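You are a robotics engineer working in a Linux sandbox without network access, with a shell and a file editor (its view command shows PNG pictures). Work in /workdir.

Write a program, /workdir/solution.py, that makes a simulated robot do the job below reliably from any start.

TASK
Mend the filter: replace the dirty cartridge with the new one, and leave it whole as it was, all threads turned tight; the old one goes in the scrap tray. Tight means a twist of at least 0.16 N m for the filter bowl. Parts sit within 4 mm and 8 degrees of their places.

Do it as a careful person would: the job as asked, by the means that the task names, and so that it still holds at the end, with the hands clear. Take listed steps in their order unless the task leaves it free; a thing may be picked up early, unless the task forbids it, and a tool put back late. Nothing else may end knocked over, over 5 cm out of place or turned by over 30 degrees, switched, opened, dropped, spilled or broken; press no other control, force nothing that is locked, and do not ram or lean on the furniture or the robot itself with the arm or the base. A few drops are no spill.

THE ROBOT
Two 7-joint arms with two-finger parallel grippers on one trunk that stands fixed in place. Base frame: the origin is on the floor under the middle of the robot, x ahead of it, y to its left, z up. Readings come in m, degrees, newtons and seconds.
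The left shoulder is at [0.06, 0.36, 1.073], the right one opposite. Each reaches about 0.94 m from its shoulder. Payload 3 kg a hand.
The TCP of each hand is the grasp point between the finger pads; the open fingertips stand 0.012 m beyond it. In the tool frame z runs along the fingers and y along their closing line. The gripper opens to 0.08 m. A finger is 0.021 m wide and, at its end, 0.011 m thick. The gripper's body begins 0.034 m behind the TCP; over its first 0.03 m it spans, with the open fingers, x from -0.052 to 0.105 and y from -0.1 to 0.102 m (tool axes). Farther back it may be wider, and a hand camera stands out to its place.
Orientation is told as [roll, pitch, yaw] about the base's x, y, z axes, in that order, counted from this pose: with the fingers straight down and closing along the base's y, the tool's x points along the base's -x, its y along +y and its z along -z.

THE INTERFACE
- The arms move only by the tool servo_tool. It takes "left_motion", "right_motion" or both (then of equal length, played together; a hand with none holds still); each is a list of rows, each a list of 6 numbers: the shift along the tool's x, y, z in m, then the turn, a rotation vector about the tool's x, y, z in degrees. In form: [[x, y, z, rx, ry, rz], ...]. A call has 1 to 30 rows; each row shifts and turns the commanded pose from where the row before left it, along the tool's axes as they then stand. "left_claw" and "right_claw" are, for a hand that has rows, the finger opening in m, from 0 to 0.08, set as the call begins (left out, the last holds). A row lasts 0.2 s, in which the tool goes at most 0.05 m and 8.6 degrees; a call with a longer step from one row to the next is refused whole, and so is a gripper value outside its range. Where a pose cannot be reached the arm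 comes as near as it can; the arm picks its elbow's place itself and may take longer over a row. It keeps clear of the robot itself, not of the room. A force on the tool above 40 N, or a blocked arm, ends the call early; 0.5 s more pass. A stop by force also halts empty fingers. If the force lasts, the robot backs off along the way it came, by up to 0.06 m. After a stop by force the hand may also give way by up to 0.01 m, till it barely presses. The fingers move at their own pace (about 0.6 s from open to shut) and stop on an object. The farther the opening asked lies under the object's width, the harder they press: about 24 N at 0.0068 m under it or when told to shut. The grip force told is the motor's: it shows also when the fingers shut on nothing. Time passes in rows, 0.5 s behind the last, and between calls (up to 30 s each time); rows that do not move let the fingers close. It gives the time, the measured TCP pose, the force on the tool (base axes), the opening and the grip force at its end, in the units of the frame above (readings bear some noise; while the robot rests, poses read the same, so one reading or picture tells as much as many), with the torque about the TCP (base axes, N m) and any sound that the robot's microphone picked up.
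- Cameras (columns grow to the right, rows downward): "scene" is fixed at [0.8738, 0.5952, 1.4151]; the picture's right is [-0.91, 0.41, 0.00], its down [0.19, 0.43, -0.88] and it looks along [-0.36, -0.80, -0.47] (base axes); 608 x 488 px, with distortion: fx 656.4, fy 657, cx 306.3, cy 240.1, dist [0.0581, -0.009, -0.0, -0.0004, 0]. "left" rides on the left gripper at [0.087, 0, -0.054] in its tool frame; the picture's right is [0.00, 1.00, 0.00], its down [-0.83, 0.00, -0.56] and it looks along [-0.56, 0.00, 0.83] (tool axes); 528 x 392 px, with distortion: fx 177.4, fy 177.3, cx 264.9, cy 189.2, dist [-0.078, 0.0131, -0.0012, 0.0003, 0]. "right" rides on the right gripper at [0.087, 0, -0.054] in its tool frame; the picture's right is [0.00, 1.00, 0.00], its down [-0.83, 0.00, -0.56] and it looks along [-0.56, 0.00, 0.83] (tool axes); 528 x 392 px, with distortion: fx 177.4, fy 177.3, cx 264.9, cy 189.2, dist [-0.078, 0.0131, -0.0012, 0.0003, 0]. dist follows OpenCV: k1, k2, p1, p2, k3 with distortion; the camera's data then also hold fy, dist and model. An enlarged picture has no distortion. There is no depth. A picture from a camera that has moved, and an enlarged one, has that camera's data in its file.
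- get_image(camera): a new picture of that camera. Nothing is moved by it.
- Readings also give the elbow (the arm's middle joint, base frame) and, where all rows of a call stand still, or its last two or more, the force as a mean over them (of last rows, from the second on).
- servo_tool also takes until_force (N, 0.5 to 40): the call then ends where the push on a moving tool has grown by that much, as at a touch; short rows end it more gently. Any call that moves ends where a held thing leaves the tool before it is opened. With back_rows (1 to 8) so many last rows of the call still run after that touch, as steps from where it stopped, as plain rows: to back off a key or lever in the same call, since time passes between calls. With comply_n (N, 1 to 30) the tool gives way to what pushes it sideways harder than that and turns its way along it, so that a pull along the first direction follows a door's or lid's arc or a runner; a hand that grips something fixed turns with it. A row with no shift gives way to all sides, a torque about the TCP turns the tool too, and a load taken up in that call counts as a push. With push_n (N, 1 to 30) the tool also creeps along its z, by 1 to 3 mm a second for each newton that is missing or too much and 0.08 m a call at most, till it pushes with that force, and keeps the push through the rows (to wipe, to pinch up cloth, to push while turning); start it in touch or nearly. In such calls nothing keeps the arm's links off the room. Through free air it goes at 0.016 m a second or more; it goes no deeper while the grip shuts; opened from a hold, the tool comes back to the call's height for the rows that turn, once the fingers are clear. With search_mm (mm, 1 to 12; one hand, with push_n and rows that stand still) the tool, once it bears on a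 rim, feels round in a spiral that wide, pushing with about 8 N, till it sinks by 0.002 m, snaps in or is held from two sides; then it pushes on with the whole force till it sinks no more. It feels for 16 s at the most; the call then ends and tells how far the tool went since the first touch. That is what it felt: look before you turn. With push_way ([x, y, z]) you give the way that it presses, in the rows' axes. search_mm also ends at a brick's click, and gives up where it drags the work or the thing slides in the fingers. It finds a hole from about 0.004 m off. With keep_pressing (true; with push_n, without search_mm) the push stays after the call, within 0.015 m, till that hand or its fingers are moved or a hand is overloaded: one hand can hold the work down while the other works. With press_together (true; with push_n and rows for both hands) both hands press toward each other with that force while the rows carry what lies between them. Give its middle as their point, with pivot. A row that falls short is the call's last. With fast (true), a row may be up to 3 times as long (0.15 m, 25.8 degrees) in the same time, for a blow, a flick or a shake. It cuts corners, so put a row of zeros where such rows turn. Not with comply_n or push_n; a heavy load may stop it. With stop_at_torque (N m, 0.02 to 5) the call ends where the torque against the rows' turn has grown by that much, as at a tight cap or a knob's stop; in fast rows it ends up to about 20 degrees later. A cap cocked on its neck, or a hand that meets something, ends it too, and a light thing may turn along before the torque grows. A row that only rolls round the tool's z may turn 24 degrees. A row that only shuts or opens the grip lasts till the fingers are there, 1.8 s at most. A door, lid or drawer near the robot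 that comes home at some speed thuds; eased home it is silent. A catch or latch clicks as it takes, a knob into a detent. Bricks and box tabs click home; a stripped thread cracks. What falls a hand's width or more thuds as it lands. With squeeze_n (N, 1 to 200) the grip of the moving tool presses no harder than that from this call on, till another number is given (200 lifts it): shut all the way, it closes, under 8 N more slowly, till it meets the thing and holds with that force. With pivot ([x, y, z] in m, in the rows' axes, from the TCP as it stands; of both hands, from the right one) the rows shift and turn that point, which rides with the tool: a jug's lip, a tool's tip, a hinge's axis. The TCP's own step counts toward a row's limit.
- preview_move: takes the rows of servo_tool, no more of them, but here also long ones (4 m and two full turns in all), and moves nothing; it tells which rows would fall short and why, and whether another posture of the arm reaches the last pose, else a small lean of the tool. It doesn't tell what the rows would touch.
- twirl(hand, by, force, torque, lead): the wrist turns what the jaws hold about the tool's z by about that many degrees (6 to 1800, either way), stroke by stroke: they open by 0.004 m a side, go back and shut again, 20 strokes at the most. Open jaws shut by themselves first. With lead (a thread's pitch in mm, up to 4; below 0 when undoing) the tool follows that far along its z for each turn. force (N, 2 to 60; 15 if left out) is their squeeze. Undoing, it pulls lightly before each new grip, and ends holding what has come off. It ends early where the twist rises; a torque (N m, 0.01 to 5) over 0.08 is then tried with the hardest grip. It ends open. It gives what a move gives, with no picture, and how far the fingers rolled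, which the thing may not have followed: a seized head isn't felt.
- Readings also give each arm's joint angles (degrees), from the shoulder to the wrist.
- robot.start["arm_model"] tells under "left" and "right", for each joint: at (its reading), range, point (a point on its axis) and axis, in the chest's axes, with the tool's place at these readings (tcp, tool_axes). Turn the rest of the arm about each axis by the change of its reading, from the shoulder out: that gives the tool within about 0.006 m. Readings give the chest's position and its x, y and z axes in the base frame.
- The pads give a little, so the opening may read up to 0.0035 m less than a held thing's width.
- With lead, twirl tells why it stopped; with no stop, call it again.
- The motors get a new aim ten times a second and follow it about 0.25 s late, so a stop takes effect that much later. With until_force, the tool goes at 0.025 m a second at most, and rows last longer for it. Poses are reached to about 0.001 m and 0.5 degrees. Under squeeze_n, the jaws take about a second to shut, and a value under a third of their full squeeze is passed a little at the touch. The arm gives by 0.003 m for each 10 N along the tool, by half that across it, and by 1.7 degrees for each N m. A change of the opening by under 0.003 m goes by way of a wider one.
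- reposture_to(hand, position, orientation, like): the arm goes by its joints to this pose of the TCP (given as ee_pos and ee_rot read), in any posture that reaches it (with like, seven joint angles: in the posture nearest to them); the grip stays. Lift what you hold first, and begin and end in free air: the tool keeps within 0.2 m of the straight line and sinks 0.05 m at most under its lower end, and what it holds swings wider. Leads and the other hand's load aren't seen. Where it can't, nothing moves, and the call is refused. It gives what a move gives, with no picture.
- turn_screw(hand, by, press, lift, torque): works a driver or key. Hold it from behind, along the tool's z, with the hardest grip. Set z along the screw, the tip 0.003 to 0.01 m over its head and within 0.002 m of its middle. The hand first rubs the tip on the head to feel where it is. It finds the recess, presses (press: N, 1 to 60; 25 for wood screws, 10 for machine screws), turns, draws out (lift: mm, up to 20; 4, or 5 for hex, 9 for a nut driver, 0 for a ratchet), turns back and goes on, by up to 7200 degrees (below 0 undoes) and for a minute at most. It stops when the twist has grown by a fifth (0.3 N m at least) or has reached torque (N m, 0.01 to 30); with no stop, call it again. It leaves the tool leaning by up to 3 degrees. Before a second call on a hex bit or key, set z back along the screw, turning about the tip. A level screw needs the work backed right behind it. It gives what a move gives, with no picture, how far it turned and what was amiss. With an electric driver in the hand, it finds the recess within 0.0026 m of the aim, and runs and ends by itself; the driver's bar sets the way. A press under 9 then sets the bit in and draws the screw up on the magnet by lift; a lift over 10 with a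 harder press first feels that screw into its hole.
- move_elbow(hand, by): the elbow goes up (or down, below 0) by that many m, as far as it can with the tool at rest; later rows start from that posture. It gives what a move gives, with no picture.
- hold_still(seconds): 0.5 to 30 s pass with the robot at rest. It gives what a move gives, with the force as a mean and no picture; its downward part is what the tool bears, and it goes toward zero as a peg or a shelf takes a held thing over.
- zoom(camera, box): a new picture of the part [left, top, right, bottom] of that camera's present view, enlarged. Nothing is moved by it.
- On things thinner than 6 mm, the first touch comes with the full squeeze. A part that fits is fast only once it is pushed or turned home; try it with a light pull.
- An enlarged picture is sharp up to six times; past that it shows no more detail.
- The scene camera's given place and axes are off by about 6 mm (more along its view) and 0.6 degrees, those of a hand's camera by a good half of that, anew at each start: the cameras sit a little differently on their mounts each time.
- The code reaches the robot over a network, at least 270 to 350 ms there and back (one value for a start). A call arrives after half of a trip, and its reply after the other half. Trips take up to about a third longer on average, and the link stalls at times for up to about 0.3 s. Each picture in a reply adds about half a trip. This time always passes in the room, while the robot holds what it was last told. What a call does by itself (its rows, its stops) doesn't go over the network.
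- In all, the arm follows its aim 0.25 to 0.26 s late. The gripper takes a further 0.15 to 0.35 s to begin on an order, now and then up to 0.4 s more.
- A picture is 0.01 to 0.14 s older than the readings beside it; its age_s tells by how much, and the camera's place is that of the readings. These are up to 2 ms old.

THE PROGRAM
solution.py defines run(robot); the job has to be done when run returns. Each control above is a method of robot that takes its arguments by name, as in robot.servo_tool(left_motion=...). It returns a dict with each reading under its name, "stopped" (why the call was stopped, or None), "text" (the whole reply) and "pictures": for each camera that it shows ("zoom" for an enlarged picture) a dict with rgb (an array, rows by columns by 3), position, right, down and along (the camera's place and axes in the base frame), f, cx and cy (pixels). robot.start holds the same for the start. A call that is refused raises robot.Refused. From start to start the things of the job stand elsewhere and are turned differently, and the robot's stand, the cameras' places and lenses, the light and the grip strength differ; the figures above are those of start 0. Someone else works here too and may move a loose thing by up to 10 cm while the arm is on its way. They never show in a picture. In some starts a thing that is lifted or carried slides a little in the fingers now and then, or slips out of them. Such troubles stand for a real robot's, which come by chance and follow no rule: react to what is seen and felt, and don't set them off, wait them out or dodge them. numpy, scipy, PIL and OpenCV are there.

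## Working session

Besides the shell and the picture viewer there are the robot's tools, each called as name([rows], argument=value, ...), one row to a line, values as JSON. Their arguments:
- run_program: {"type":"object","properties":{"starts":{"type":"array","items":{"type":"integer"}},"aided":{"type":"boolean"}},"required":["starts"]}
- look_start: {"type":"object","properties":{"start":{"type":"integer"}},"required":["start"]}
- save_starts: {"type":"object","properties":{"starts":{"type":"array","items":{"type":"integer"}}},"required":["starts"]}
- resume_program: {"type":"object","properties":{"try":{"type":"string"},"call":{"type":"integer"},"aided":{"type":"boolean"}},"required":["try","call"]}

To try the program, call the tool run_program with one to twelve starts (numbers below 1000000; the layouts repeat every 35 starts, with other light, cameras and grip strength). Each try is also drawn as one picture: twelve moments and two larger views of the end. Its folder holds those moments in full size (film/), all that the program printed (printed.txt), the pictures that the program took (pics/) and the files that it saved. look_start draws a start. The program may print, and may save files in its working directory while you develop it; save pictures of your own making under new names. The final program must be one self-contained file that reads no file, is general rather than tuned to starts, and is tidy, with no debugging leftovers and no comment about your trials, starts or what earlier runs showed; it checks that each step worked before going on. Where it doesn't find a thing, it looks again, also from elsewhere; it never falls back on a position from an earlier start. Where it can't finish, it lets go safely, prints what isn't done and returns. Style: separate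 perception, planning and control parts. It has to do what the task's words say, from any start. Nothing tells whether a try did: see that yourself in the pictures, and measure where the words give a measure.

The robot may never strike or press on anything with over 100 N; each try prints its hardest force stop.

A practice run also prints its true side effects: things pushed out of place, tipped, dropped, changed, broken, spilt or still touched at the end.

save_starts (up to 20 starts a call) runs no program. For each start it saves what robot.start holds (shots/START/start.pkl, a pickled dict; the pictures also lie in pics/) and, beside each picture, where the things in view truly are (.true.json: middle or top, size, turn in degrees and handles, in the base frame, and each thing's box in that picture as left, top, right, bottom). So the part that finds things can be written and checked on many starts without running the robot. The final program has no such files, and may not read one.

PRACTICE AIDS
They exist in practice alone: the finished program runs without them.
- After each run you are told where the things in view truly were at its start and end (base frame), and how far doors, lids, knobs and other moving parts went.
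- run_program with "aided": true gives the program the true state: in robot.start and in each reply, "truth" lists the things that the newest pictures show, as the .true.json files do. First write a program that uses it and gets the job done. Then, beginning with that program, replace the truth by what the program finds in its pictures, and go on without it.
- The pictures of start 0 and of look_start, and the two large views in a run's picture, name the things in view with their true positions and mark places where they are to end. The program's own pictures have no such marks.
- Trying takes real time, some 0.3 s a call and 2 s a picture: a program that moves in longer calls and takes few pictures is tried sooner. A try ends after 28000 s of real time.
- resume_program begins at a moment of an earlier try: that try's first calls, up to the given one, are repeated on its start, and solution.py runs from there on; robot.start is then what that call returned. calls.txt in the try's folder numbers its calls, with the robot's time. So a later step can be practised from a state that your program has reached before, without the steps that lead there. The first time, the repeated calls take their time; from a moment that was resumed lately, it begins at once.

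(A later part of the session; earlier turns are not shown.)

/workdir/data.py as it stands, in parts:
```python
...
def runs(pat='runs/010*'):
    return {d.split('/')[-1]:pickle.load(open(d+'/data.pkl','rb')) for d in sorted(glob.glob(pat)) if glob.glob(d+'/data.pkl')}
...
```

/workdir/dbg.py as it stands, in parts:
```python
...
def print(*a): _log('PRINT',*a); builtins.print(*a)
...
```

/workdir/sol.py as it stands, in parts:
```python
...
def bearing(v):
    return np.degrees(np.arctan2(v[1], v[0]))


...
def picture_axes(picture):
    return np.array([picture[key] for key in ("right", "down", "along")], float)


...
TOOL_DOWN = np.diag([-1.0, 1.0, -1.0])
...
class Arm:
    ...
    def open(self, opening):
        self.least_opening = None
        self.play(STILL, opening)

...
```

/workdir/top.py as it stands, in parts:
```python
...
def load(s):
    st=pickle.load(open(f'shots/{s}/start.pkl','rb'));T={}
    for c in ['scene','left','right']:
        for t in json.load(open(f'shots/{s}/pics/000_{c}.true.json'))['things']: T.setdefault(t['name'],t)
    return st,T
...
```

```bash
cd /workdir && ls runs/013_start1 runs/013_start1/* | head -60; cut -c1-260 runs/013_start1/log.txt
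```

```text
runs/013_start1/calls.txt
runs/013_start1/film.png
runs/013_start1/fits.pkl
runs/013_start1/log.txt
runs/013_start1/printed.txt
runs/013_start1/solution.py
runs/013_start1/tablemap.png

runs/013_start1:
calls.txt
film
film.png
fits.pkl
log.txt
pics
printed.txt
solution.py
tablemap.png

runs/013_start1/film:
00_0s.png
01_8s.png
02_29s.png
03_59s.png
04_87s.png
05_125s.png
06_151s.png
07_191s.png
08_232s.png
09_293s.png
10_345s.png
11_427s.png

runs/013_start1/pics:
000_left.json
000_left.png
000_right.json
000_right.png
000_scene.json
000_scene.png
001_scene.json
001_scene.png
002_scene.json
002_scene.png
003_zoom.json
003_zoom.png
004_scene.json
004_scene.png
005_zoom.json
005_zoom.png
006_scene.json
006_scene.png
008_right.json
008_right.png
013_zoom.json
013_zoom.png
015_zoom.json
015_zoom.png
018_zoom.json
018_zoom.png
[3 0]    match_near View FILT P([639. -21. 923.] tilt 0.0 hd 0 s 0.68) [0.006 0.006 0.006] -> P([639.3 -20.2 922.5] tilt 0.3 hd 6 s 0.85) filter[640 -15 910]t0y-90 dirty [640 -15 910]t0y-90 cartri[434 100 872]t0y-12 
[5 0]    match_near View CART P([429.3  93.8 884.5] tilt 0.0 hd 0 s 0.77) [0.006 0.006 0.006] -> P([430.6  94.9 883. ] tilt 0.3 hd 100 s 0.86) filter[640 -15 910]t0y-90 dirty [640 -15 910]t0y-90 cartri[434 100 872]t0y-12 
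[5 0]    pleats_are_brown View P([430.6  94.9 883. ] tilt 0.3 hd 100 s 0.86) -> False  
[5 0]    search Camera new cartridge -> P([430.6  94.9 883. ] tilt 0.3 hd 100 s 0.86)  
[6 0]    find_tray View [ 0.6393 -0.0202  0.8625] -> Tray([ 0.494 -0.062  0.867] [0.05  0.063] True)  
[8 11] >> calibrate  filter[640 -15 910]t0y-90 dirty [640 -15 910]t0y-90 cartri[434 100 872]t0y-12
[11 20]      CREEP 1.6
[11 20]    match_near View FILT P([639.3 -20.2 922.5] tilt 0.0 hd 0 s 0.85) [0.022 0.022 0.022] -> P([643.6 -11.3 914.1] tilt 0.2 hd -139 s 0.86) filter[640 -15 910]t0y-90 dirty [640 -15 910]t0y-90 cartri[434 100 872]t0y-12 
[11 20]    camera_shift [[[[ 0.9858 -0.0685  0.1533]
 [-0.0828 -0.9926  0.0885]
 [ 0.1461 -0.1    -0.9842]],[ 0.6436 -0.0113  0.9141]]] -> [[ 0. -0.  0.],[ 0.6436 -0.0113  0.9141],0.0000]  
[13 24]      CREEP 1.4
[13 24]    match_near View FILT P([643.6 -11.3 914.1] tilt 0.0 hd 0 s 0.00) [0.014 0.014 0.014] -> P([642.8 -16.9 914.1] tilt 0.3 hd -154 s 0.85) filter[640 -15 910]t0y-90 dirty [640 -15 910]t0y-90 cartri[434 100 872]t0y-12 
[13 24]    camera_shift [[[[ 0.9858 -0.0685  0.1533]
 [-0.0828 -0.9926  0.0885]
 [ 0.1461 -0.1    -0.9842]],[ 0.6436 -0.0113  0.9141]],[[[ 0.503  -0.767   0.3984]
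 [-0.8642 -0.4407  0.2426]
 [-0.0105 -0.4664 -0.8845]],[ 0.6428 -0.0169  0.9141]]] -> [[-0.0049  0.0026  0.0011],[ 0.6387 -0.0134  0.912 ],0.0000]  
[15 28]      CREEP 1.2
[15 28]    match_near View FILT P([638.7 -13.4 912. ] tilt 0.0 hd 0 s 0.00) [0.014 0.014 0.014] -> P([641.6 -19.1 913. ] tilt 0.4 hd 91 s 0.81) filter[640 -15 910]t0y-90 dirty [640 -15 910]t0y-90 cartri[434 100 872]t0y-12 
[15 28]    camera_shift [[[[ 0.9858 -0.0685  0.1533]
 [-0.0828 -0.9926  0.0885]
 [ 0.1461 -0.1    -0.9842]],[ 0.6436 -0.0113  0.9141]],[[[ 0.503  -0.767   0.3984]
 [-0.8642 -0.4407  0.2426]
 [-0.0105 -0.4664 -0.8845]],[ 0.6428 -0.0169  0.9141]],[[[-0.2538 -0.9673  0.0025]
 [-0.9673  0.2537 -0.0043]
 [ 0.0035 -0.0035 -1.    ]],[ 0.6416 -0.0191  0.913 ]]] -> [[-0.0043  0.0033  0.0032],[ 0.6395 -0.0139  0.9098],0.0002]  
[17 33]      CREEP 1.3
[17 33]    match_near View FILT P([639.5 -13.9 909.8] tilt 0.0 hd 0 s 0.00) [0.014 0.014 0.014] -> P([636.9 -19.6 910.8] tilt 0.6 hd 30 s 0.76) filter[640 -15 910]t0y-90 dirty [640 -15 910]t0y-90 cartri[434 100 872]t0y-12 
[17 33]    camera_shift [[[[ 0.9858 -0.0685  0.1533]
 [-0.0828 -0.9926  0.0885]
 [ 0.1461 -0.1    -0.9842]],[ 0.6436 -0.0113  0.9141]],[[[ 0.503  -0.767   0.3984]
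 [-0.8642 -0.4407  0.2426]
 [-0.0105 -0.4664 -0.8845]],[ 0.6428 -0.0169  0.9141]],[[[-0.2538 -0.9673  0.0025]
 [-0.9673  0.2537 -0.0043]
 [ 0.0035 -0.0035 -1.    ]],[ 0.6416 -0.0191  0.913 ]],[[[-0.7631 -0.5065  0.4013]
 [-0.4441  0.8622  0.2437]
 [-0.4695  0.0077 -0.8829]],[ 0.6369 -0.0196  0.9108]]] -> [[-0.0042  0.0033  0.003 ],[ 0.6395 -0.0141  0.9101],0.0002]  
[19 37]      CREEP 1.2
[19 37]    match_near View FILT P([639.5 -14.1 910.1] tilt 0.0 hd 0 s 0.00) [0.014 0.014 0.014] -> P([634.1 -16.6 913. ] tilt 0.5 hd 38 s 0.81) filter[640 -15 910]t0y-90 dirty [640 -15 910]t0y-90 cartri[434 100 872]t0y-12 
[19 37]    camera_shift [[[[ 0.9858 -0.0685  0.1533]
 [-0.0828 -0.9926  0.0885]
 [ 0.1461 -0.1    -0.9842]],[ 0.6436 -0.0113  0.9141]],[[[ 0.503  -0.767   0.3984]
 [-0.8642 -0.4407  0.2426]
 [-0.0105 -0.4664 -0.8845]],[ 0.6428 -0.0169  0.9141]],[[[-0.2538 -0.9673  0.0025]
 [-0.9673  0.2537 -0.0043]
 [ 0.0035 -0.0035 -1.    ]],[ 0.6416 -0.0191  0.913 ]],[[[-0.7631 -0.5065  0.4013]
 [-0.4441  0.8622  0.2437]
 [-0.4695  0.0077 -0.8829]],[ 0.6369 -0.0196  0.9108]]..5] -> [[-0.0042  0.0035  0.0025],[ 0.6392 -0.0142  0.9105],0.0003]  
[19 37] >> review [new cartridge] filter[640 -15 910]t0y-90 dirty [640 -15 910]t0y-90 cartri[434 100 872]t0y-12
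[21 40]      CREEP 0.5
[21 40]    find_tray View [ 0.6392 -0.0142  0.8505] -> Tray([ 0.491 -0.054  0.854] [0.049 0.059] True)  
[22 40]      CREEP 0.6
[22 40]    match_near View CART P([430.6  94.9 883. ] tilt 0.3 hd 100 s 0.86) [0.014 0.014 0.014] -> P([433.3 101.2 872.3] tilt 0.2 hd 35 s 0.85) filter[640 -15 910]t0y-90 dirty [640 -15 910]t0y-90 cartri[434 100 872]t0y-12 
[22 40] >> take_off_bowl  filter[640 -15 910]t0y-90 dirty [640 -15 910]t0y-90 cartri[434 100 872]t0y-12
[25 46]    settle H([639.2 -14.2 977. ] yaw -17 lean [0. 0.]) -> None  H([638.9 -14.1 975.9] yaw -17 lean [-0.6 -0.1]) op 0.0799
[26 50]    feel -0.0604 -> False  H([638.  -15.1 917.5] yaw -17 lean [-0.6 -0.1]) op 0.0799
[27 51]    settle H([639.2 -14.2 915.5] yaw -17 lean [0. 0.]) -> None  H([639.5 -14.1 915.2] yaw -17 lean [0.1 0.1]) op 0.0799
[28 53]    close_on BOWL -> None  H([639.3 -14.8 915. ] yaw -16 lean [0.  0.1]) op 0.0481
[29 59]    screw -185 0.0020 -> False  H([640.6 -15.2 916.2] yaw 168 lean [-0.  -0.1]) op 0.0481
[30 61]    feel 0.0050 -> True  H([640.6 -15.2 916.2] yaw 169 lean [-0.  -0.1]) op 0.0481
[34 70]    settle H([639.2 -14.2 916.7] yaw -17 lean [0. 0.]) -> None  H([639.6 -14.5 917.2] yaw -17 lean [ 0.2 -0.1]) op 0.068
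[35 72]    close_on BOWL -> None  H([639.4 -14.7 917. ] yaw -17 lean [0.1 0.1]) op 0.0488
[36 78]    screw -185 0.0020 -> False  H([640.9 -15.1 918.2] yaw 168 lean [-0.2  0. ]) op 0.0488
[37 79]    feel 0.0050 -> True  H([641.  -15.1 918.2] yaw 168 lean [-0.2  0. ]) op 0.0488
[42 89]    settle H([639.2 -14.2 917.9] yaw -17 lean [0. 0.]) -> None  H([639.  -14.  917.9] yaw -17 lean [ 0.5 -0.1]) op 0.0678
[43 92]    close_on BOWL -> None  H([638.5 -14.5 917.8] yaw -17 lean [ 0.4 -0.1]) op 0.0491
[44 97]    screw -185 0.0020 -> False  H([641.3 -15.3 919.1] yaw 168 lean [-0.3  0.1]) op 0.0491
[45 98]    feel 0.0050 -> True  H([641.4 -15.2 919.1] yaw 168 lean [-0.3 -0. ]) op 0.0491
[51 110]    settle H([639.2 -14.2 919.2] yaw -17 lean [0. 0.]) -> None  H([639.3 -14.  918.9] yaw -17 lean [ 0.7 -0. ]) op 0.0681
[52 112]    close_on BOWL -> None  H([639.1 -14.5 918.8] yaw -17 lean [0.6 0. ]) op 0.0495
[53 118]    screw -185 0.0020 -> False  H([640.3 -15.2 919.8] yaw 169 lean [ 0.3 -0.1]) op 0.0495
[54 119]    feel 0.0050 -> False  H([639.5 -13.9 923. ] yaw 168 lean [0.4 0. ]) op 0.0495
[56 121]      CREEP 1.5
[56 121]    match_near View BOWL P([638.6 -14.9 973.2] tilt 1.4 hd -71 s 0.00) [0.006 0.006 0.016] -> P([637.  -14.2 975.1] tilt 0.9 hd -88 s 0.71) filter[638 -15 975]t1y-70 dirty [640 -15 910]t0y-90 cartri[434 100 872]t0y-12 
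[58 123]      CREEP 2.2
[58 123]    match_near View BOWL P([637.2 -14.8 973.1] tilt 0.9 hd -94 s 0.71) [0.006 0.006 0.016] -> P([637.3 -14.3 983.7] tilt 1.0 hd -111 s 0.71) filter[638 -15 983]t1y-70 dirty [640 -15 910]t0y-90 cartri[434 100 872]t0y-12 
[58 123] >> put_aside  filter[638 -15 983]t1y-70 dirty [640 -15 910]t0y-90 cartri[434 100 872]t0y-12
[58 123]    free_spots [ 0.6389 -0.0156  0.9958] -> [[0.5432 0.0658 0.8505],[0.5832 0.0978 0.8505],[0.6552 0.1138 0.8505]]  
[59 123]    first_reachable [H([657.2 114.2 892.6] yaw 213 lean [-0.6  0.3]),H([656.9 112.7 892.6] yaw 168 lean [-0.2  0.6]),H([542.4  67.6 892.6] yaw -42 lean [-0.1 -0.6]),H([541.9  67.4 892.6] yaw -27 lean [ 0.1 -0.6])..54] -> H([657.2 114.2 892.6] yaw 213 l
[62 133]    feel -0.0420 -> True  H([656.8 113.8 893.4] yaw 213 lean [-0.6  0.2]) op 0.0486
[65 136]      CREEP 2.2
[65 136]    match_near View BOWL P([654.8 113.4 881.3] tilt 0.1 hd 167 s 0.71) [0.012 0.012 0.012] -> P([655.2 113.6 880.3] tilt 0.4 hd -85 s 0.97) filter[656 113 880]t0y-15 dirty [640 -15 910]t0y-90 cartri[434 100 872]t0y-12 
[65 136] >> scrap_old  filter[656 113 880]t0y-15 dirty [640 -15 910]t0y-90 cartri[434 100 872]t0y-12
[66 136]    first_reachable [H([639.2 -14.2 916.5] yaw 210 lean [ 0. -0.]),H([639.2 -14.2 916.5] yaw 195 lean [ 0. -0.]),H([639.2 -14.2 916.5] yaw 180 lean [ 0. -0.]),H([639.2 -14.2 916.5] yaw 165 lean [ 0. -0.])..18] -> H([639.2 -14.2 916.5] yaw 210 lean [ 0.
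[68 140]      CREEP 2.5
[68 140]    match_near View CART P([639.2 -14.2 910.5] tilt 0.0 hd 0 s 0.00) [0.016 0.016 0.016] -> P([639.3 -14.5 910.6] tilt 0.4 hd -121 s 1.00) filter[656 113 880]t0y-15 dirty [640 -15 910]t0y-90 cartri[434 100 872]t0y-12 
[70 143]    settle H([639.3 -14.5 967. ] yaw 210 lean [ 0. -0.]) -> None  H([639.  -14.9 967.2] yaw 210 lean [-0.   0.2]) op 0.0586
[71 146]    feel -0.0506 -> False  H([638.5 -15.4 915.5] yaw 210 lean [-0.   0.2]) op 0.0586
[72 146]      CREEP 1.7
[72 146]    match_near View CART P([639.3 -14.5 910.6] tilt 0.4 hd -121 s 1.00) [0.008 0.008 0.008] -> P([639.6 -14.7 910.7] tilt 1.0 hd -135 s 1.00) filter[656 113 880]t0y-15 dirty [640 -15 910]t0y-90 cartri[434 100 872]t0y-12 
[73 148]    settle H([639.3 -14.5 916.6] yaw 210 lean [ 0. -0.]) -> None  H([639.6 -14.5 917.2] yaw 209 lean [-0.2 -0.2]) op 0.0586
[74 150]    close_on CART -> None  H([639.4 -14.3 917. ] yaw 210 lean [-0.2 -0.2]) op 0.0298
[76 152]      CREEP 2.2
[76 152]    match_near View CART P([639.  -14.3 942.6] tilt 0.4 hd -121 s 1.00) [0.006 0.006 0.016] -> P([638.7 -13.5 952.6] tilt 0.8 hd -134 s 1.00) filter[656 113 880]t0y-15 dirty [639 -14 952]t0y-90 cartri[434 100 872]t0y-12 
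[77 152]    first_reachable [H([490.4 -54.4 882.9] yaw 105 lean [0.5 0.7]),H([491.5 -54.8 882.9] yaw 210 lean [-0.8  0.3]),H([490.4 -53.9 882.9] yaw 60 lean [0.9 0.1]),H([490.4 -54.  882.9] yaw 75 lean [0.8 0.3])..18] -> H([490.4 -54.4 882.9] yaw 105 lean [0.5
[79 157]      CREEP 1.2
[79 157]    find_tray View [ 0.6392 -0.0142  0.8505] -> Tray([ 0.493 -0.056  0.854] [0.05  0.059] True)  
[81 163]    feel -0.0420 -> True  H([490.1 -53.9 883.2] yaw 105 lean [0.4 0.5]) op 0.0298
[84 166]      CREEP 1.4
[84 166]    match_near View CART P([490.8 -53.7 876.8] tilt 0.2 hd 140 s 1.00) [0.012 0.012 0.012] -> P([489.2 -53.2 876.8] tilt 0.3 hd 138 s 1.00) filter[656 113 880]t0y-15 dirty [490 -54 876]t0y165 cartri[434 100 872]t0y-12 
[84 166] >> seat_new  filter[656 113 880]t0y-15 dirty [490 -54 876]t0y165 cartri[434 100 872]t0y-12
[85 166]    first_reachable [H([433.4 101.2 878.3] yaw 90 lean [ 0. -0.]),H([433.4 101.2 878.3] yaw 120 lean [ 0. -0.]),H([433.4 101.2 878.3] yaw 105 lean [ 0. -0.]),H([433.4 101.2 878.3] yaw 75 lean [ 0. -0.])..18] -> H([433.4 101.2 878.3] yaw 90 lean [ 0. -0
[87 169]      CREEP 1.2
[87 169]    match_near View CART P([433.3 101.2 872.3] tilt 0.2 hd 35 s 0.85) [0.016 0.016 0.016] -> P([433.1 101.2 872.2] tilt 0.5 hd 105 s 0.87) filter[656 113 880]t0y-15 dirty [490 -54 876]t0y165 cartri[434 100 872]t0y-12 
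[91 175]    settle H([433.1 101.3 943.1] yaw 90 lean [ 0. -0.]) -> None  H([433.4 101.3 943. ] yaw 90 lean [ 0.1 -0.3]) op 0.0586
[92 178]    feel -0.0648 -> False  H([434.1 101.6 877.9] yaw 90 lean [ 0.1 -0.3]) op 0.0586
[93 178]      CREEP 1.3
[93 178]    match_near View CART P([433.1 101.2 872.2] tilt 0.5 hd 105 s 0.87) [0.008 0.008 0.008] -> P([432.8 101.5 872.8] tilt 1.2 hd 81 s 0.80) filter[656 113 880]t0y-15 dirty [490 -54 876]t0y165 cartri[434 100 872]t0y-12 
[95 182]    settle H([433.1 101.3 878.2] yaw 90 lean [ 0. -0.]) -> None  H([433.  101.1 877.7] yaw 90 lean [ 0.3 -0. ]) op 0.0586
[96 184]    close_on CART -> None  H([432.9 101.2 877.8] yaw 90 lean [ 0.3 -0. ]) op 0.0293
[98 186]      CREEP 0.8
[98 186]    match_near View CART P([432.9 102.6 942.3] tilt 0.5 hd 105 s 0.87) [0.006 0.006 0.016] -> P([432.  102.2 952.4] tilt 0.9 hd 96 s 0.91) filter[656 113 880]t0y-15 dirty [490 -54 876]t0y165 cartri[433 101 952]t0y-13 
[99 186]    first_reachable [H([640.2 -13.9 916. ] yaw 90 lean [1.2 0.1]),H([640.1 -13.7 916. ] yaw 105 lean [1.1 0.4]),H([640.2 -14.1 916. ] yaw 75 lean [ 1.2 -0.2]),H([639.9 -13.5 916. ] yaw 120 lean [1.  0.7])..18] -> H([640.2 -13.9 916. ] yaw 90 lean [1.2 
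[101 191]      CREEP 0.7
[101 191]    match_near View CART P([638.5 -14.1 943.9] tilt 0.3 hd 132 s 0.91) [0.006 0.006 0.016] -> P([638.5 -14.1 954. ] tilt 0.2 hd -150 s 0.91) filter[656 113 880]t0y-15 dirty [490 -54 876]t0y165 cartri[640 -15 953]t1y-13 
[102 194]    settle H([640.2 -13.8 939.9] yaw 90 lean [0.9 0.1]) -> None  H([640.3 -14.1 940. ] yaw 90 lean [1.  0.3]) op 0.0293
[103 194]      CREEP 1.0
[103 194]    match_near View CART P([639.4 -14.4 924.6] tilt 0.2 hd -28 s 0.91) [0.006 0.006 0.016] -> P([639.7 -14.2 934.3] tilt 0.1 hd 77 s 0.88) filter[656 113 880]t0y-15 dirty [490 -54 876]t0y165 cartri[641 -15 934]t1y-13 
[104 199]    feel -0.0298 7 -> True  H([641.1 -13.6 916.1] yaw 90 lean [1.  0.3]) op 0.0293
[105 199]      CREEP 0.9
[105 199]    match_near View CART P([640.5 -13.7 900.4] tilt 0.1 hd 77 s 0.88) [0.006 0.006 0.016] -> P([640.3 -12.9 910.6] tilt 0.5 hd 157 s 0.88) filter[656 113 880]t0y-15 dirty [490 -54 876]t0y165 cartri[641 -14 910]t1y-13 
[105 199]    lower_onto_filter  -> 0.0001  
[108 203]      CREEP 1.1
[108 203]    match_near View CART P([639.2 -14.2 910.5] tilt 0.0 hd 0 s 0.00) [0.012 0.012 0.012] -> P([640.1 -13.6 910.7] tilt 0.3 hd 121 s 0.93) filter[656 113 880]t0y-15 dirty [490 -54 876]t0y165 cartri[641 -14 910]t0y-13 
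[108 203] >> put_on_bowl  filter[656 113 880]t0y-15 dirty [490 -54 876]t0y165 cartri[641 -14 910]t0y-13
[109 203]    first_reachable [H([655.2 113.6 885.3] yaw -45 lean [ 0. -0.]),H([655.2 113.6 885.3] yaw 180 lean [ 0. -0.]),H([655.2 113.6 885.3] yaw 165 lean [ 0. -0.]),H([655.2 113.6 885.3] yaw 0 lean [ 0. -0.])..18] -> H([655.2 113.6 885.3] yaw -45 lean [ 0. 
[111 210]      CREEP 1.8
[111 210]    match_near View BOWL P([655.2 113.6 880.3] tilt 0.4 hd -85 s 0.97) [0.016 0.016 0.016] -> P([655.4 113.6 880.5] tilt 0.4 hd -13 s 0.94) filter[656 113 880]t0y-15 dirty [490 -54 876]t0y165 cartri[641 -14 910]t0y-13 
[112 212]    settle H([655.5 113.6 965.9] yaw -45 lean [ 0. -0.]) -> None  H([655.2 114.  965.6] yaw -45 lean [-0.2 -0.1]) op 0.08
[113 217]    feel -0.0801 -> False  H([654.8 114.1 887. ] yaw -45 lean [-0.2 -0.1]) op 0.08
[114 217]      CREEP 1.2
[114 217]    match_near View BOWL P([655.4 113.6 880.5] tilt 0.4 hd -13 s 0.94) [0.008 0.008 0.008] -> P([655.8 113.2 880.1] tilt 0.6 hd -30 s 0.87) filter[656 113 880]t0y-15 dirty [490 -54 876]t0y165 cartri[641 -14 910]t0y-13 
[115 219]    settle H([655.5 113.6 885.5] yaw -45 lean [ 0. -0.]) -> None  H([655.6 114.  886. ] yaw -45 lean [0.3 0.1]) op 0.08
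[116 221]    close_on BOWL -> None  H([655.6 114.1 885.5] yaw -45 lean [0.2 0.1]) op 0.0493
[118 223]      CREEP 1.1
[118 223]    match_near View BOWL P([655.  113.5 971.8] tilt 0.4 hd -13 s 0.94) [0.006 0.006 0.016] -> P([655.6 113.6 981.3] tilt 0.3 hd 47 s 0.88) filter[656 113 981]t0y-15 dirty [490 -54 876]t0y165 cartri[641 -14 910]t0y-13 
[119 223]    first_reachable [H([639.6 -13.4 916. ] yaw 206 lean [-0.3 -0.4]),H([638.4 -14.  916. ] yaw -49 lean [ 0.4 -0.2]),H([639.8 -13.5 916. ] yaw 191 lean [-0.4 -0.3]),H([638.4 -14.2 916. ] yaw -34 lean [ 0.5 -0.1])..18] -> H([639.6 -13.4 916. ] yaw 206 
[122 234]      CREEP 2.1
[122 234]    match_near View BOWL P([639.1 -14.6 974.8] tilt 0.1 hd 58 s 0.88) [0.006 0.006 0.016] -> P([638.1 -13.8 980.5] tilt 1.1 hd 106 s 0.59) filter[639 -14 980]t1y-125 dirty [490 -54 876]t0y165 cartri[641 -14 910]t0y-13 
[125 238]    settle H([640.7 -14.4 980.3] yaw 206 lean [ 0.6 -0. ]) -> None  H([640.5 -13.9 979.7] yaw 206 lean [ 0.6 -0.3]) op 0.0493
[126 238]      CREEP 1.7
[126 238]    match_near View BOWL P([639.1 -13.7 959.9] tilt 0.3 hd 173 s 0.59) [0.006 0.006 0.016] -> P([639.2 -14.1 969.8] tilt 0.5 hd -118 s 0.65) filter[640 -14 969]t0y-125 dirty [490 -54 876]t0y165 cartri[641 -14 910]t0y-13 
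[127 238]      CREEP 1.7
[127 238]    match_near View BOWL P([639.2 -14.1 959.8] tilt 0.5 hd -118 s 0.65) [0.006 0.006 0.016] -> P([639.2 -13.9 969.6] tilt 0.2 hd -162 s 0.63) filter[640 -14 969]t0y-125 dirty [490 -54 876]t0y165 cartri[641 -14 910]t0y-13 
[129 243]    settle H([640.6 -14.2 940.6] yaw 206 lean [ 0.5 -0. ]) -> None  H([640.4 -14.4 940.2] yaw 206 lean [0.7 0.1]) op 0.0493
[130 243]      CREEP 1.5
[130 243]    match_near View BOWL P([639.  -14.4 920.1] tilt 0.3 hd -51 s 0.63) [0.006 0.006 0.016] -> None filter[640 -15 930]t1y-125 dirty [490 -54 876]t0y165 cartri[641 -14 910]t0y-13 
[130 243] PRINT Setback: the bowl doesn't show plainly in the fingers.
[130 243] >> make_safe  filter[640 -15 930]t1y-125 dirty [490 -54 876]t0y165 cartri[641 -14 910]t0y-13
[132 246]      CREEP 2.5
[132 246]    match_near View BOWL P([638.5 -13.4 973.6] tilt 0.4 hd -55 s 0.63) [0.006 0.006 0.016] -> P([638.1 -12.8 983.2] tilt 0.3 hd -43 s 0.59) filter[639 -13 983]t1y-125 dirty [490 -54 876]t0y165 cartri[641 -14 910]t0y-13 
[132 246] >> put_aside  filter[639 -13 983]t1y-125 dirty [490 -54 876]t0y165 cartri[641 -14 910]t0y-13
[132 246]    free_spots [ 0.6399 -0.0134  0.9937] -> [[0.5432 0.0658 0.8505],[0.5832 0.0978 0.8505],[0.6552 0.1138 0.8505]]  
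[133 246]    first_reachable [H([655.3 115.7 891. ] yaw -49 lean [-0.1  0.6]),H([542.8  67.6 891. ] yaw -34 lean [-0.2  0.5]),H([542.4  67.5 891. ] yaw -19 lean [-0.4  0.5]),H([582.8  99.6 891. ] yaw -34 lean [-0.2  0.5])..54] -> H([655.3 115.7 891. ] yaw -49 
[137 262]    feel -0.0420 -> True  H([655.  116.2 890.8] yaw -50 lean [-0.   0.4]) op 0.0493
[140 265]      CREEP 1.3
[140 265]    match_near View BOWL P([655.  114.4 880.3] tilt 0.2 hd -167 s 0.59) [0.012 0.012 0.012] -> P([655.1 116.2 880.3] tilt 0.4 hd -13 s 0.95) filter[656 116 880]t0y-20 dirty [490 -54 876]t0y165 cartri[641 -14 910]t0y-13 
[140 265] >> review [bowl,dirty cartridge,new cartridge] filter[656 116 880]t0y-20 dirty [490 -54 876]t0y165 cartri[641 -14 910]t0y-13
[142 268]      CREEP 0.6
[142 268]    find_tray View [ 0.6392 -0.0142  0.8505] -> Tray([ 0.491 -0.054  0.854] [0.049 0.059] True)  
[143 268]      CREEP 0.5
[143 268]    match_near View BOWL P([655.1 116.2 880.3] tilt 0.4 hd -13 s 0.95) [0.014 0.014 0.014] -> P([656.1 116.5 879.2] tilt 0.4 hd 45 s 0.96) filter[656 116 880]t0y-20 dirty [490 -54 876]t0y165 cartri[641 -14 910]t0y-13 
[144 268]      CREEP 0.6
[144 268]    match_near View CART P([489.2 -53.2 876.8] tilt 0.3 hd 138 s 1.00) [0.014 0.014 0.014] -> P([490.4 -56.1 876.7] tilt 10.3 hd 112 s 1.00) filter[656 116 880]t0y-20 dirty [490 -54 876]t0y165 cartri[641 -14 910]t0y-13 
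[145 268]      CREEP 0.5
[145 268]    match_near View CART P([640.1 -13.6 910.7] tilt 0.3 hd 121 s 0.93) [0.014 0.014 0.014] -> P([641.1 -13.8 909.4] tilt 1.1 hd 5 s 0.97) filter[656 116 880]t0y-20 dirty [490 -54 876]t0y165 cartri[641 -14 910]t0y-13 
[145 268] >> put_on_bowl  filter[656 116 880]t0y-20 dirty [490 -54 876]t0y165 cartri[641 -14 910]t0y-13
[146 268]    first_reachable [H([656.1 116.5 884.2] yaw -45 lean [ 0. -0.]),H([656.1 116.5 884.2] yaw 0 lean [ 0. -0.]),H([656.1 116.5 884.2] yaw 180 lean [ 0. -0.]),H([656.1 116.5 884.2] yaw -15 lean [ 0. -0.])..18] -> H([656.1 116.5 884.2] yaw -45 lean [ 0. 
[148 276]      CREEP 1.2
[148 276]    match_near View BOWL P([656.1 116.5 879.2] tilt 0.4 hd 45 s 0.96) [0.016 0.016 0.016] -> P([655.2 116.4 880.2] tilt 0.7 hd 2 s 0.91) filter[656 116 880]t0y-20 dirty [490 -54 876]t0y165 cartri[641 -14 910]t0y-13 
[152 283]    settle H([655.2 116.4 964.3] yaw -45 lean [ 0. -0.]) -> None  H([654.9 116.3 964.3] yaw -45 lean [-0.1  0.3]) op 0.0795
[153 287]    feel -0.0791 -> False  H([654.7 116.3 886.1] yaw -45 lean [-0.1  0.3]) op 0.0795
[154 287]      CREEP 1.1
[154 287]    match_near View BOWL P([655.2 116.4 880.2] tilt 0.7 hd 2 s 0.91) [0.008 0.008 0.008] -> P([655.6 116.3 880.2] tilt 0.4 hd 21 s 0.88) filter[656 116 880]t0y-20 dirty [490 -54 876]t0y165 cartri[641 -14 910]t0y-13 
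[156 291]    settle H([655.2 116.4 885.2] yaw -45 lean [ 0. -0.]) -> None  H([655.6 116.2 885.4] yaw -45 lean [0.4 0.1]) op 0.0795
[157 293]    close_on BOWL -> None  H([655.3 116.6 885. ] yaw -45 lean [0.4 0.1]) op 0.0493
[159 295]      CREEP 1.4
[159 295]    match_near View BOWL P([657.4 115.5 971.6] tilt 0.7 hd 2 s 0.91) [0.006 0.006 0.016] -> P([657.9 115.8 982. ] tilt 0.5 hd 63 s 0.86) filter[658 115 982]t0y-20 dirty [490 -54 876]t0y165 cartri[641 -14 910]t0y-13 
[160 295]    first_reachable [H([639.1 -13.5 914.9] yaw 210 lean [-0.4 -0.7]),H([638.6 -14.5 914.9] yaw -45 lean [ 0.8 -0.2]),H([639.3 -13.5 914.9] yaw 195 lean [-0.5 -0.6]),H([638.7 -14.7 914.9] yaw -30 lean [0.8 0.1])..18] -> H([639.1 -13.5 914.9] yaw 210 le
[163 305]      CREEP 1.9
[163 305]    match_near View BOWL P([637.9 -13.6 972.8] tilt 0.4 hd -168 s 0.86) [0.006 0.006 0.016] -> P([636.4 -12.7 982.1] tilt 0.9 hd 141 s 0.74) filter[637 -13 982]t1y-125 dirty [490 -54 876]t0y165 cartri[641 -14 910]t0y-13 
[166 310]    settle H([640.6 -14.4 975.6] yaw 210 lean [ 0.3 -0.4]) -> None  H([640.5 -14.5 975. ] yaw 210 lean [ 0.1 -0.2]) op 0.0493
[167 310]      CREEP 1.9
[167 310]    match_near View BOWL P([639.2 -14.3 959.9] tilt 0.3 hd 46 s 0.74) [0.006 0.006 0.016] -> P([639.2 -14.5 970.4] tilt 0.4 hd -67 s 0.77) filter[640 -15 970]t0y-125 dirty [490 -54 876]t0y165 cartri[641 -14 910]t0y-13 
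[168 310]      CREEP 1.9
[168 310]    match_near View BOWL P([639.2 -14.5 960.4] tilt 0.4 hd -67 s 0.77) [0.006 0.006 0.016] -> P([639.3 -14.7 970.6] tilt 0.6 hd -76 s 0.76) filter[640 -15 970]t0y-125 dirty [490 -54 876]t0y165 cartri[641 -14 910]t0y-13 
[169 314]    settle H([640.4 -14.  934.9] yaw 210 lean [-0.5 -0.3]) -> None  H([640.  -14.3 936.1] yaw 210 lean [-0.6 -0.4]) op 0.0493
[170 314]      CREEP 1.6
[170 314]    match_near View BOWL P([638.9 -14.5 921.7] tilt 0.1 hd 148 s 0.76) [0.006 0.006 0.016] -> P([638.7 -14.9 932. ] tilt 0.5 hd 61 s 0.61) filter[639 -15 931]t1y-125 dirty [490 -54 876]t0y165 cartri[641 -14 910]t0y-13 
[173 318]    settle H([640.5 -13.6 934.6] yaw 210 lean [-0.1 -0.7]) -> None  H([640.6 -13.7 934.3] yaw 210 lean [-0.1 -0.5]) op 0.0493
[174 318]      CREEP 1.9
[174 318]    match_near View BOWL P([639.3 -14.3 920.2] tilt 0.1 hd 9 s 0.61) [0.006 0.006 0.016] -> P([639.2 -13.9 929.5] tilt 0.2 hd 36 s 0.59) filter[640 -14 929]t0y-125 dirty [490 -54 876]t0y165 cartri[641 -14 910]t0y-13 
[175 322]    feel -0.0250 5 -> True  H([640.8 -14.6 919.2] yaw 210 lean [-0.1 -0.5]) op 0.0495
[176 322]      CREEP 1.9
[176 322]    match_near View BOWL P([639.4 -14.8 904.4] tilt 0.2 hd 36 s 0.59) [0.006 0.006 0.016] -> None filter[640 -15 914]t0y-125 dirty [490 -54 876]t0y165 cartri[641 -14 910]t0y-13 
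[176 322]    lower_onto_filter  -> 0.0039  
[179 326]      CREEP 2.3
[179 326]    match_near View BOWL P([639.4 -14.8 914.4] tilt 0.2 hd 36 s 0.59) [0.012 0.012 0.012] -> P([639.3 -14.6 914.2] tilt 1.1 hd -136 s 0.55) filter[640 -15 914]t0y-125 dirty [490 -54 876]t0y165 cartri[641 -14 910]t0y-13 
[180 326]      CREEP 2.3
[180 326]    match_near View CART P([639.2 -14.2 910.5] tilt 0.0 hd 0 s 0.00) [0.012 0.012 0.012] -> P([638.6 -14.8 908.7] tilt 1.3 hd 24 s 0.90) filter[640 -15 914]t0y-125 dirty [490 -54 876]t0y165 cartri[641 -14 910]t0y-13 
[180 326] >> tighten_bowl  filter[640 -15 914]t0y-125 dirty [490 -54 876]t0y165 cartri[641 -14 910]t0y-13
[182 332]    settle H([639.2 -14.2 975.1] yaw 168 lean [0. 0.]) -> None  H([639.5 -14.3 975.1] yaw 169 lean [-0.3  0.2]) op 0.0799
[183 336]    feel -0.0559 -> False  H([639.4 -14.3 919.2] yaw 169 lean [-0.2  0.1]) op 0.0799
[184 337]    settle H([639.2 -14.2 919.2] yaw 168 lean [0. 0.]) -> None  H([639.3 -14.2 919.2] yaw 168 lean [ 0.1 -0. ]) op 0.0799
[185 339]    close_on BOWL -> None  H([639.2 -14.8 918.9] yaw 168 lean [ 0. -0.]) op 0.049
[186 345]    screw 185 0.0020 -> False  H([640.6 -15.2 917.9] yaw -17 lean [-0.  -0.1]) op 0.049
[190 355]    settle H([639.2 -14.2 918.2] yaw 168 lean [0. 0.]) -> None  H([639.3 -14.6 918.1] yaw 168 lean [-0.2 -0.3]) op 0.068
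[191 357]    close_on BOWL -> None  H([639.2 -14.9 918.1] yaw 168 lean [-0.2 -0.3]) op 0.049
[192 362]    screw 185 0.0020 -> False  H([640.8 -15.1 917.3] yaw -17 lean [0.1 0.1]) op 0.049
[195 371]    settle H([639.2 -14.2 917.4] yaw 168 lean [0. 0.]) -> None  H([639.  -14.  917.3] yaw 169 lean [-0.3 -0. ]) op 0.0686
[196 373]    close_on BOWL -> None  H([638.9 -14.6 917. ] yaw 169 lean [-0.4 -0. ]) op 0.0495
[197 379]    screw 185 0.0020 -> False  H([640.8 -15.4 916. ] yaw -16 lean [-0.  -0.1]) op 0.0495
[202 390]    settle H([639.2 -14.2 916.4] yaw 168 lean [0. 0.]) -> None  H([639.  -14.  915.5] yaw 168 lean [-0.2 -0.2]) op 0.0683
[203 392]    close_on BOWL -> None  H([638.9 -14.8 915.6] yaw 168 lean [-0.3 -0. ]) op 0.049
[204 397]      TEXT servo_tool ['stopped in row 21 (right hand): the torque grew by the amount asked; the commanded pose is now the measured one']
[204 397]    screw 185 0.0020 -> True  H([641.  -14.7 914.8] yaw 19 lean [ 0.1 -0.1]) op 0.049
[205 398]    screw 2.5000 0.0020 -> False  H([641.  -14.7 914.7] yaw 16 lean [ 0.1 -0.1]) op 0.049
[209 404]    steady_twist  -> 0.1875  H([641.  -14.7 914.7] yaw 16 lean [ 0.1 -0.1]) op 0.049
[210 405]    screw 2.5000 0.0020 -> False  H([641.  -14.7 914.7] yaw 14 lean [ 0.1 -0.1]) op 0.049
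[214 410]    steady_twist  -> 0.2150  H([641.  -14.7 914.7] yaw 14 lean [ 0.1 -0.1]) op 0.049
[215 411]    screw 2.5000 0.0020 -> False  H([641.  -14.8 914.7] yaw 11 lean [ 0.1 -0.1]) op 0.049
[219 417]    steady_twist  -> 0.2450  H([641.  -14.8 914.7] yaw 11 lean [ 0.1 -0.1]) op 0.049
[222 420]    match_near View BOWL P([639.2 -14.2 910.5] tilt 0.0 hd 0 s 0.00) [0.012 0.012 0.012] -> P([639.4 -14.  911.4] tilt 0.3 hd 170 s 0.67) filter[640 -15 910]t0y-117 dirty [490 -54 876]t0y165 cartri[641 -14 910]t0y-13 
[222 420] >> review [bowl,dirty cartridge,new cartridge] filter[640 -15 910]t0y-117 dirty [490 -54 876]t0y165 cartri[641 -14 910]t0y-13
[224 423]    find_tray View [ 0.6392 -0.0142  0.8505] -> Tray([ 0.491 -0.054  0.854] [0.049 0.059] True)  
[225 423]    match_near View BOWL P([639.4 -14.  911.4] tilt 0.3 hd 170 s 0.67) [0.014 0.014 0.014] -> P([639.6 -14.5 910.6] tilt 1.3 hd 17 s 0.74) filter[640 -15 910]t0y-117 dirty [490 -54 876]t0y165 cartri[641 -14 910]t0y-13 
[226 423]    match_near View CART P([490.4 -56.1 876.7] tilt 10.3 hd 112 s 1.00) [0.014 0.014 0.014] -> P([490.5 -56.1 876.7] tilt 10.7 hd 117 s 1.00) filter[640 -15 910]t0y-117 dirty [490 -54 876]t0y165 cartri[641 -14 910]t0y-13 
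[227 423]    match_near View CART P([638.6 -14.8 908.7] tilt 1.3 hd 24 s 0.90) [0.014 0.014 0.014] -> P([640.2 -13.8 910.1] tilt 0.4 hd -9 s 0.97) filter[640 -15 910]t0y-117 dirty [490 -54 876]t0y165 cartri[641 -14 910]t0y-13 
[227 423] PRINT The filter is mended.
[227 423] END filter[640 -15 910]t0y-117 dirty [490 -54 876]t0y165 cartri[641 -14 910]t0y-13
```

```bash
cd /workdir && cat data.py mont.py | head -60; sed -n 1,30p runs/013_start1/calls.txt | cut -c1-200; cat runs/013_start1/pics/013_zoom.json; cat runs/013_start1/pics/000_right.json; ls runs
```

```text
import pickle,glob,numpy as np,cv2
from mont import mont
def runs(pat='runs/010*'):
    return {d.split('/')[-1]:pickle.load(open(d+'/data.pkl','rb')) for d in sorted(glob.glob(pat)) if glob.glob(d+'/data.pkl')}
def bgr(e): return e['pic']['rgb'][...,::-1].copy()
import sys,cv2,numpy as np
def mont(files,out,cols,scale=1.0,labels=None):
    ims=[cv2.imread(f) if isinstance(f,str) else f for f in files]
    h=max(i.shape[0] for i in ims); w=max(i.shape[1] for i in ims)
    rows=(len(ims)+cols-1)//cols
    M=np.zeros((rows*h,cols*w,3),np.uint8)
    for k,i in enumerate(ims):
        i=i.copy()
        lab=labels[k] if labels else (files[k][-28:] if isinstance(files[k],str) else str(k))
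        cv2.putText(i,str(lab),(3,14),cv2.FONT_HERSHEY_SIMPLEX,0.5,(0,255,255),1)
        M[(k//cols)*h:(k//cols)*h+i.shape[0],(k%cols)*w:(k%cols)*w+i.shape[1]]=i
    if scale!=1: M=cv2.resize(M,None,fx=scale,fy=scale,interpolation=cv2.INTER_AREA if scale<1 else cv2.INTER_CUBIC)
    cv2.imwrite(out,M)
if __name__=='__main__':
    mont(sys.argv[4:],sys.argv[1],int(sys.argv[2]),float(sys.argv[3]))
1 0.2 s get_image
2 0.8 s get_image
3 4.2 s zoom
4 5.6 s get_image
5 6.4 s zoom
6 7.5 s get_image
7 10.7 s servo_tool
8 11.0 s get_image
9 13.9 s servo_tool
10 19.6 s servo_tool
11 20.0 s zoom
12 24.1 s servo_tool
13 24.6 s zoom
14 28.5 s servo_tool
15 28.9 s zoom
16 33.0 s servo_tool
17 33.3 s zoom
18 37.3 s servo_tool
19 37.7 s zoom
20 40.5 s servo_tool
21 40.9 s get_image
22 41.6 s zoom
23 44.4 s servo_tool
24 45.5 s servo_tool
25 46.5 s servo_tool
26 50.0 s servo_tool
27 51.1 s servo_tool
28 53.1 s servo_tool
29 58.9 s servo_tool
30 60.7 s servo_tool
{"position": [0.7021, -0.0404, 1.0796], "right": [-0.0709, -0.9923, -0.1013], "down": [-0.9011, 0.0201, 0.433], "along": [-0.4276, 0.122, -0.8957], "f": 484.7, "cx": 300.0, "cy": 200.7, "age_s": 0.024}{"position": [0.4868, -0.2725, 1.2193], "right": [-0.0009, 1.0, 0.0006], "down": [0.8271, 0.0004, 0.562], "along": [0.562, 0.001, -0.8271], "f": 177.4, "cx": 264.9, "cy": 189.2, "fy": 177.3, "dist": [-0.078, 0.0131, -0.0012, 0.0003, 0], "model": "radial", "age_s": 0.025}003_start0
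004_start0
005_start0
006_start0
007_start0
008_start0
009_start1
009_start15
009_start16
010_start1
010_start17
010_start2
010_start22
010_start26
010_start28
010_start3
010_start30
010_start33
010_start4
010_start5
010_start8
011_start26
012_start1
013_start1
```

```bash
cd /workdir && cat > t_creep.py <<'E'
from data import *
from sol import *
R=runs()
for k,D in list(R.items())[:3]:
    print(k, D[0].keys())
    for e in D[:40:2]:
        print({a:(b if not isinstance(b,(dict,list)) or len(str(b))<60 else '..') for a,b in e.items()})
        break
import pickle
for s in range(0,6):
    st=pickle.load(open(f'shots/{s}/start.pkl','rb'))
    for side in ('left','right'):
        ax=Rotation.from_euler('xyz',st[side+'_ee_rot'],degrees=True).as_matrix()@TOOL_DOWN
        p=st['pictures'][side]
        print(s,side,((np.array(p['position'])-st[side+'_ee_pos'])@ax*1000).round(1), st[side+'_ee_rot'])
E
python t_creep.py
```

```text
010_start1 dict_keys(['tag', 'pic', 'p', 'R', 'truth', 'side', 'held', 'op'])
{'tag': 'survey', 'pic': '..', 'p': array([ 0.5816, -0.0148,  1.0791]), 'R': array([[-9.99998477e-01,  1.74532571e-03, -3.04617110e-06],
       [ 1.74532837e-03,  9.99996954e-01, -1.74532571e-03],
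       [ 2.11758237e-22, -1.74532837e-03, -9.99998477e-01]]), 'truth': '..', 'side': 'right', 'held': None, 'op': 0.0799}
010_start17 dict_keys(['tag', 'pic', 'p', 'R', 'truth', 'side', 'held', 'op'])
{'tag': 'survey', 'pic': '..', 'p': array([ 0.5807, -0.1136,  1.0808]), 'R': array([[-9.99998477e-01, -3.04617110e-06, -1.74532571e-03],
       [-2.11758237e-22,  9.99998477e-01, -1.74532837e-03],
       [ 1.74532837e-03, -1.74532571e-03, -9.99996954e-01]]), 'truth': '..', 'side': 'right', 'held': None, 'op': 0.0801}
010_start2 dict_keys(['tag', 'pic', 'p', 'R', 'truth', 'side', 'held', 'op'])
{'tag': 'survey', 'pic': '..', 'p': array([ 0.6787, -0.1156,  1.0806]), 'R': array([[-1.,  0.,  0.],
       [ 0.,  1.,  0.],
       [ 0.,  0., -1.]]), 'truth': '..', 'side': 'right', 'held': None, 'op': 0.0799}
0 left [ 87.1  -0.2 -53.9] [0.0, 0.0, 0.0]
0 right [ 86.6  -0.6 -53.2] [0.0, 0.0, 0.0]
1 left [ 86.1   0.6 -53.9] [0.0, 0.0, 0.0]
1 right [ 86.9   1.  -53.4] [0.0, 0.0, 0.0]
2 left [ 85.9  -0.2 -54. ] [0.0, 0.0, 0.0]
2 right [ 86.    0.6 -53.3] [0.0, 0.0, 0.0]
3 left [ 86.9  -0.3 -53.6] [0.0, 0.0, 0.0]
3 right [ 86.5  -0.4 -53.4] [0.0, 0.0, 0.0]
4 left [ 86.2   0.2 -53.7] [0.0, 0.0, 0.0]
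4 right [ 86.5   0.7 -53.4] [0.0, 0.0, 0.0]
5 left [ 86.4  -0.4 -53.8] [0.0, 0.0, 0.0]
5 right [ 85.8   0.2 -53.2] [0.0, 0.0, 0.0]
```

```bash
cd /workdir && cat > t_creep.py <<'E'
from data import *
from sol import *
R=runs()
for k,D in list(R.items())[:12]:
    A=[];b=[]
    for e in D:
        d=np.array(e['pic']['position'])-e['p']-e['R']@[0.087,0,-0.054]
        A.append(np.hstack([np.eye(3),e['R']]));b.append(d)
    A=np.vstack(A);b=np.concatenate(b)
    x=np.linalg.lstsq(np.vstack([A,0.05*np.eye(6)[3:]]),np.r_[b,0,0,0],rcond=None)[0]
    print(k,len(D),'base',(x[:3]*1000).round(1),'tool',(x[3:]*1000).round(1),'rms',((A@x-b).std()*1000).round(2))
D=R['010_start1']
for e in D[:30]:
    d=np.array(e['pic']['position'])-e['p']-e['R']@[0.087,0,-0.054]
    rot=Rotation.from_matrix(picture_axes(e['pic']).T@np.linalg.inv((e['R']@np.array([[0,1,0],[-0.827,0,-0.562],[-0.562,0,0.827]]).T))).as_rotvec(degrees=True)
    print(e['tag'],e['p'].round(3),round(bearing(-e['R'][:,0])),(d*1000).round(1),rot.round(2))
E
python t_creep.py
```

```text
Traceback (most recent call last):
  File "/workdir/t_creep.py", line 7, in <module>
    d=np.array(e['pic']['position'])-e['p']-e['R']@[0.087,0,-0.054]
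                                     ~^^^^^
KeyError: 'p'
```

```bash
cd /workdir && sed -i "s/    for e in D:/    D[:]=[e for e in D if 'p' in e and e['p'] is not None]\n    for e in D:/" t_creep.py && python t_creep.py
```

```text
010_start1 19 base [-0.4  0.5  0.3] tool [-0.4  0.2  0.9] rms 0.25
010_start17 19 base [-0.5 -0.6 -0.4] tool [-0.5 -0.1  0.1] rms 0.2
010_start2 19 base [ 0.6  0.7 -1.5] tool [-0.4  0.1 -0.8] rms 0.3
010_start22 19 base [0.2 0.6 1.2] tool [-0.5 -0.2  1.3] rms 0.28
010_start26 17 base [-0.3  0.5 -0.8] tool [-0.4 -0.  -0.1] rms 0.3
010_start28 19 base [-0.3 -0.5  1.9] tool [-0.4 -0.   1.8] rms 0.27
010_start3 19 base [-0.2 -0.5  0.8] tool [-0.3 -0.   1.1] rms 0.26
010_start30 19 base [-0.7 -0.1  0.2] tool [-0.4  0.   0.2] rms 0.24
010_start33 19 base [-0.7  0.2  0.4] tool [-0.3  0.1  1. ] rms 0.22
010_start4 19 base [-0.1  0.7 -2.6] tool [-0.5  0.  -1.9] rms 0.32
010_start5 19 base [ 0.9 -0.   1.1] tool [-0.3  0.1  1.8] rms 0.34
010_start8 19 base [-0.6  0.1 -1.5] tool [-0.4  0.  -1.4] rms 0.22
survey [ 0.582 -0.015  1.079] 0 [-0.2  0.5 -0.6] [0.14 0.   0.15]
cal [ 0.64  -0.014  0.975] 150 [-0.9  0.7 -0.4] [0.05 0.04 0.01]
cal [ 0.64  -0.015  0.976] 58 [-0.1  0.9 -0.8] [0.08 0.05 0.08]
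cal [ 0.64  -0.015  0.975] -35 [-0.1  0.3 -0.6] [0.05 0.03 0.01]
bowl_in_hand [ 0.639 -0.015  0.982] 150 [-0.7  0.8 -0.6] [0.09 0.04 0.  ]
bowl_in_hand [0.54  0.084 0.899] -45 [ 0.2  0.2 -1. ] [-0.03  0.06  0.04]
dirty [ 0.64  -0.015  0.976] 0 [-0.1  0.6 -1. ] [-0.03 -0.08 -0.18]
dirty_in_hand [ 0.64  -0.016  0.951] 0 [-0.5  0.7 -0.4] [ 0.07 -0.03  0.07]
to_tray [ 0.639 -0.016  0.966] 0 [-0.2  0.7 -0.6] [ 0.07 -0.03  0.08]
tray [ 0.494 -0.053  0.965] 0 [ 0.3  0.9 -0.4] [ 0.07 -0.01 -0.02]
after_tray [ 0.493 -0.055  0.964] 0 [-0.2  0.9 -0.9] [ 0.04 -0.01  0.09]
new [0.434 0.1   0.934] -29 [-0.2  0.4 -0.7] [ 0.06 -0.   -0.  ]
new_in_hand [0.433 0.1   0.953] -29 [ 0.1  0.4 -0.7] [0.06 0.03 0.04]
new_in_hand [ 0.641 -0.016  0.955] -29 [-0.   0.7 -1.3] [-0.08 -0.04  0.05]
seated [ 0.64  -0.014  0.973] -29 [-0.2  0.5  0.1] [0.05 0.02 0.04]
bowl [0.541 0.085 0.94 ] -45 [ 0.1  0.4 -0.4] [ 0.04 -0.    0.06]
bowl_in_hand [ 0.639 -0.014  0.98 ] 130 [-0.8  0.3 -0.8] [ 0.01  0.02 -0.09]
end [ 0.641 -0.016  0.975] 0 [-0.   0.7 -1. ] [0.03 0.11 0.17]
survey_end [ 0.541 -0.014  1.078] 0 [-0.1  0.9  0.1] [0.03 0.08 0.01]
```

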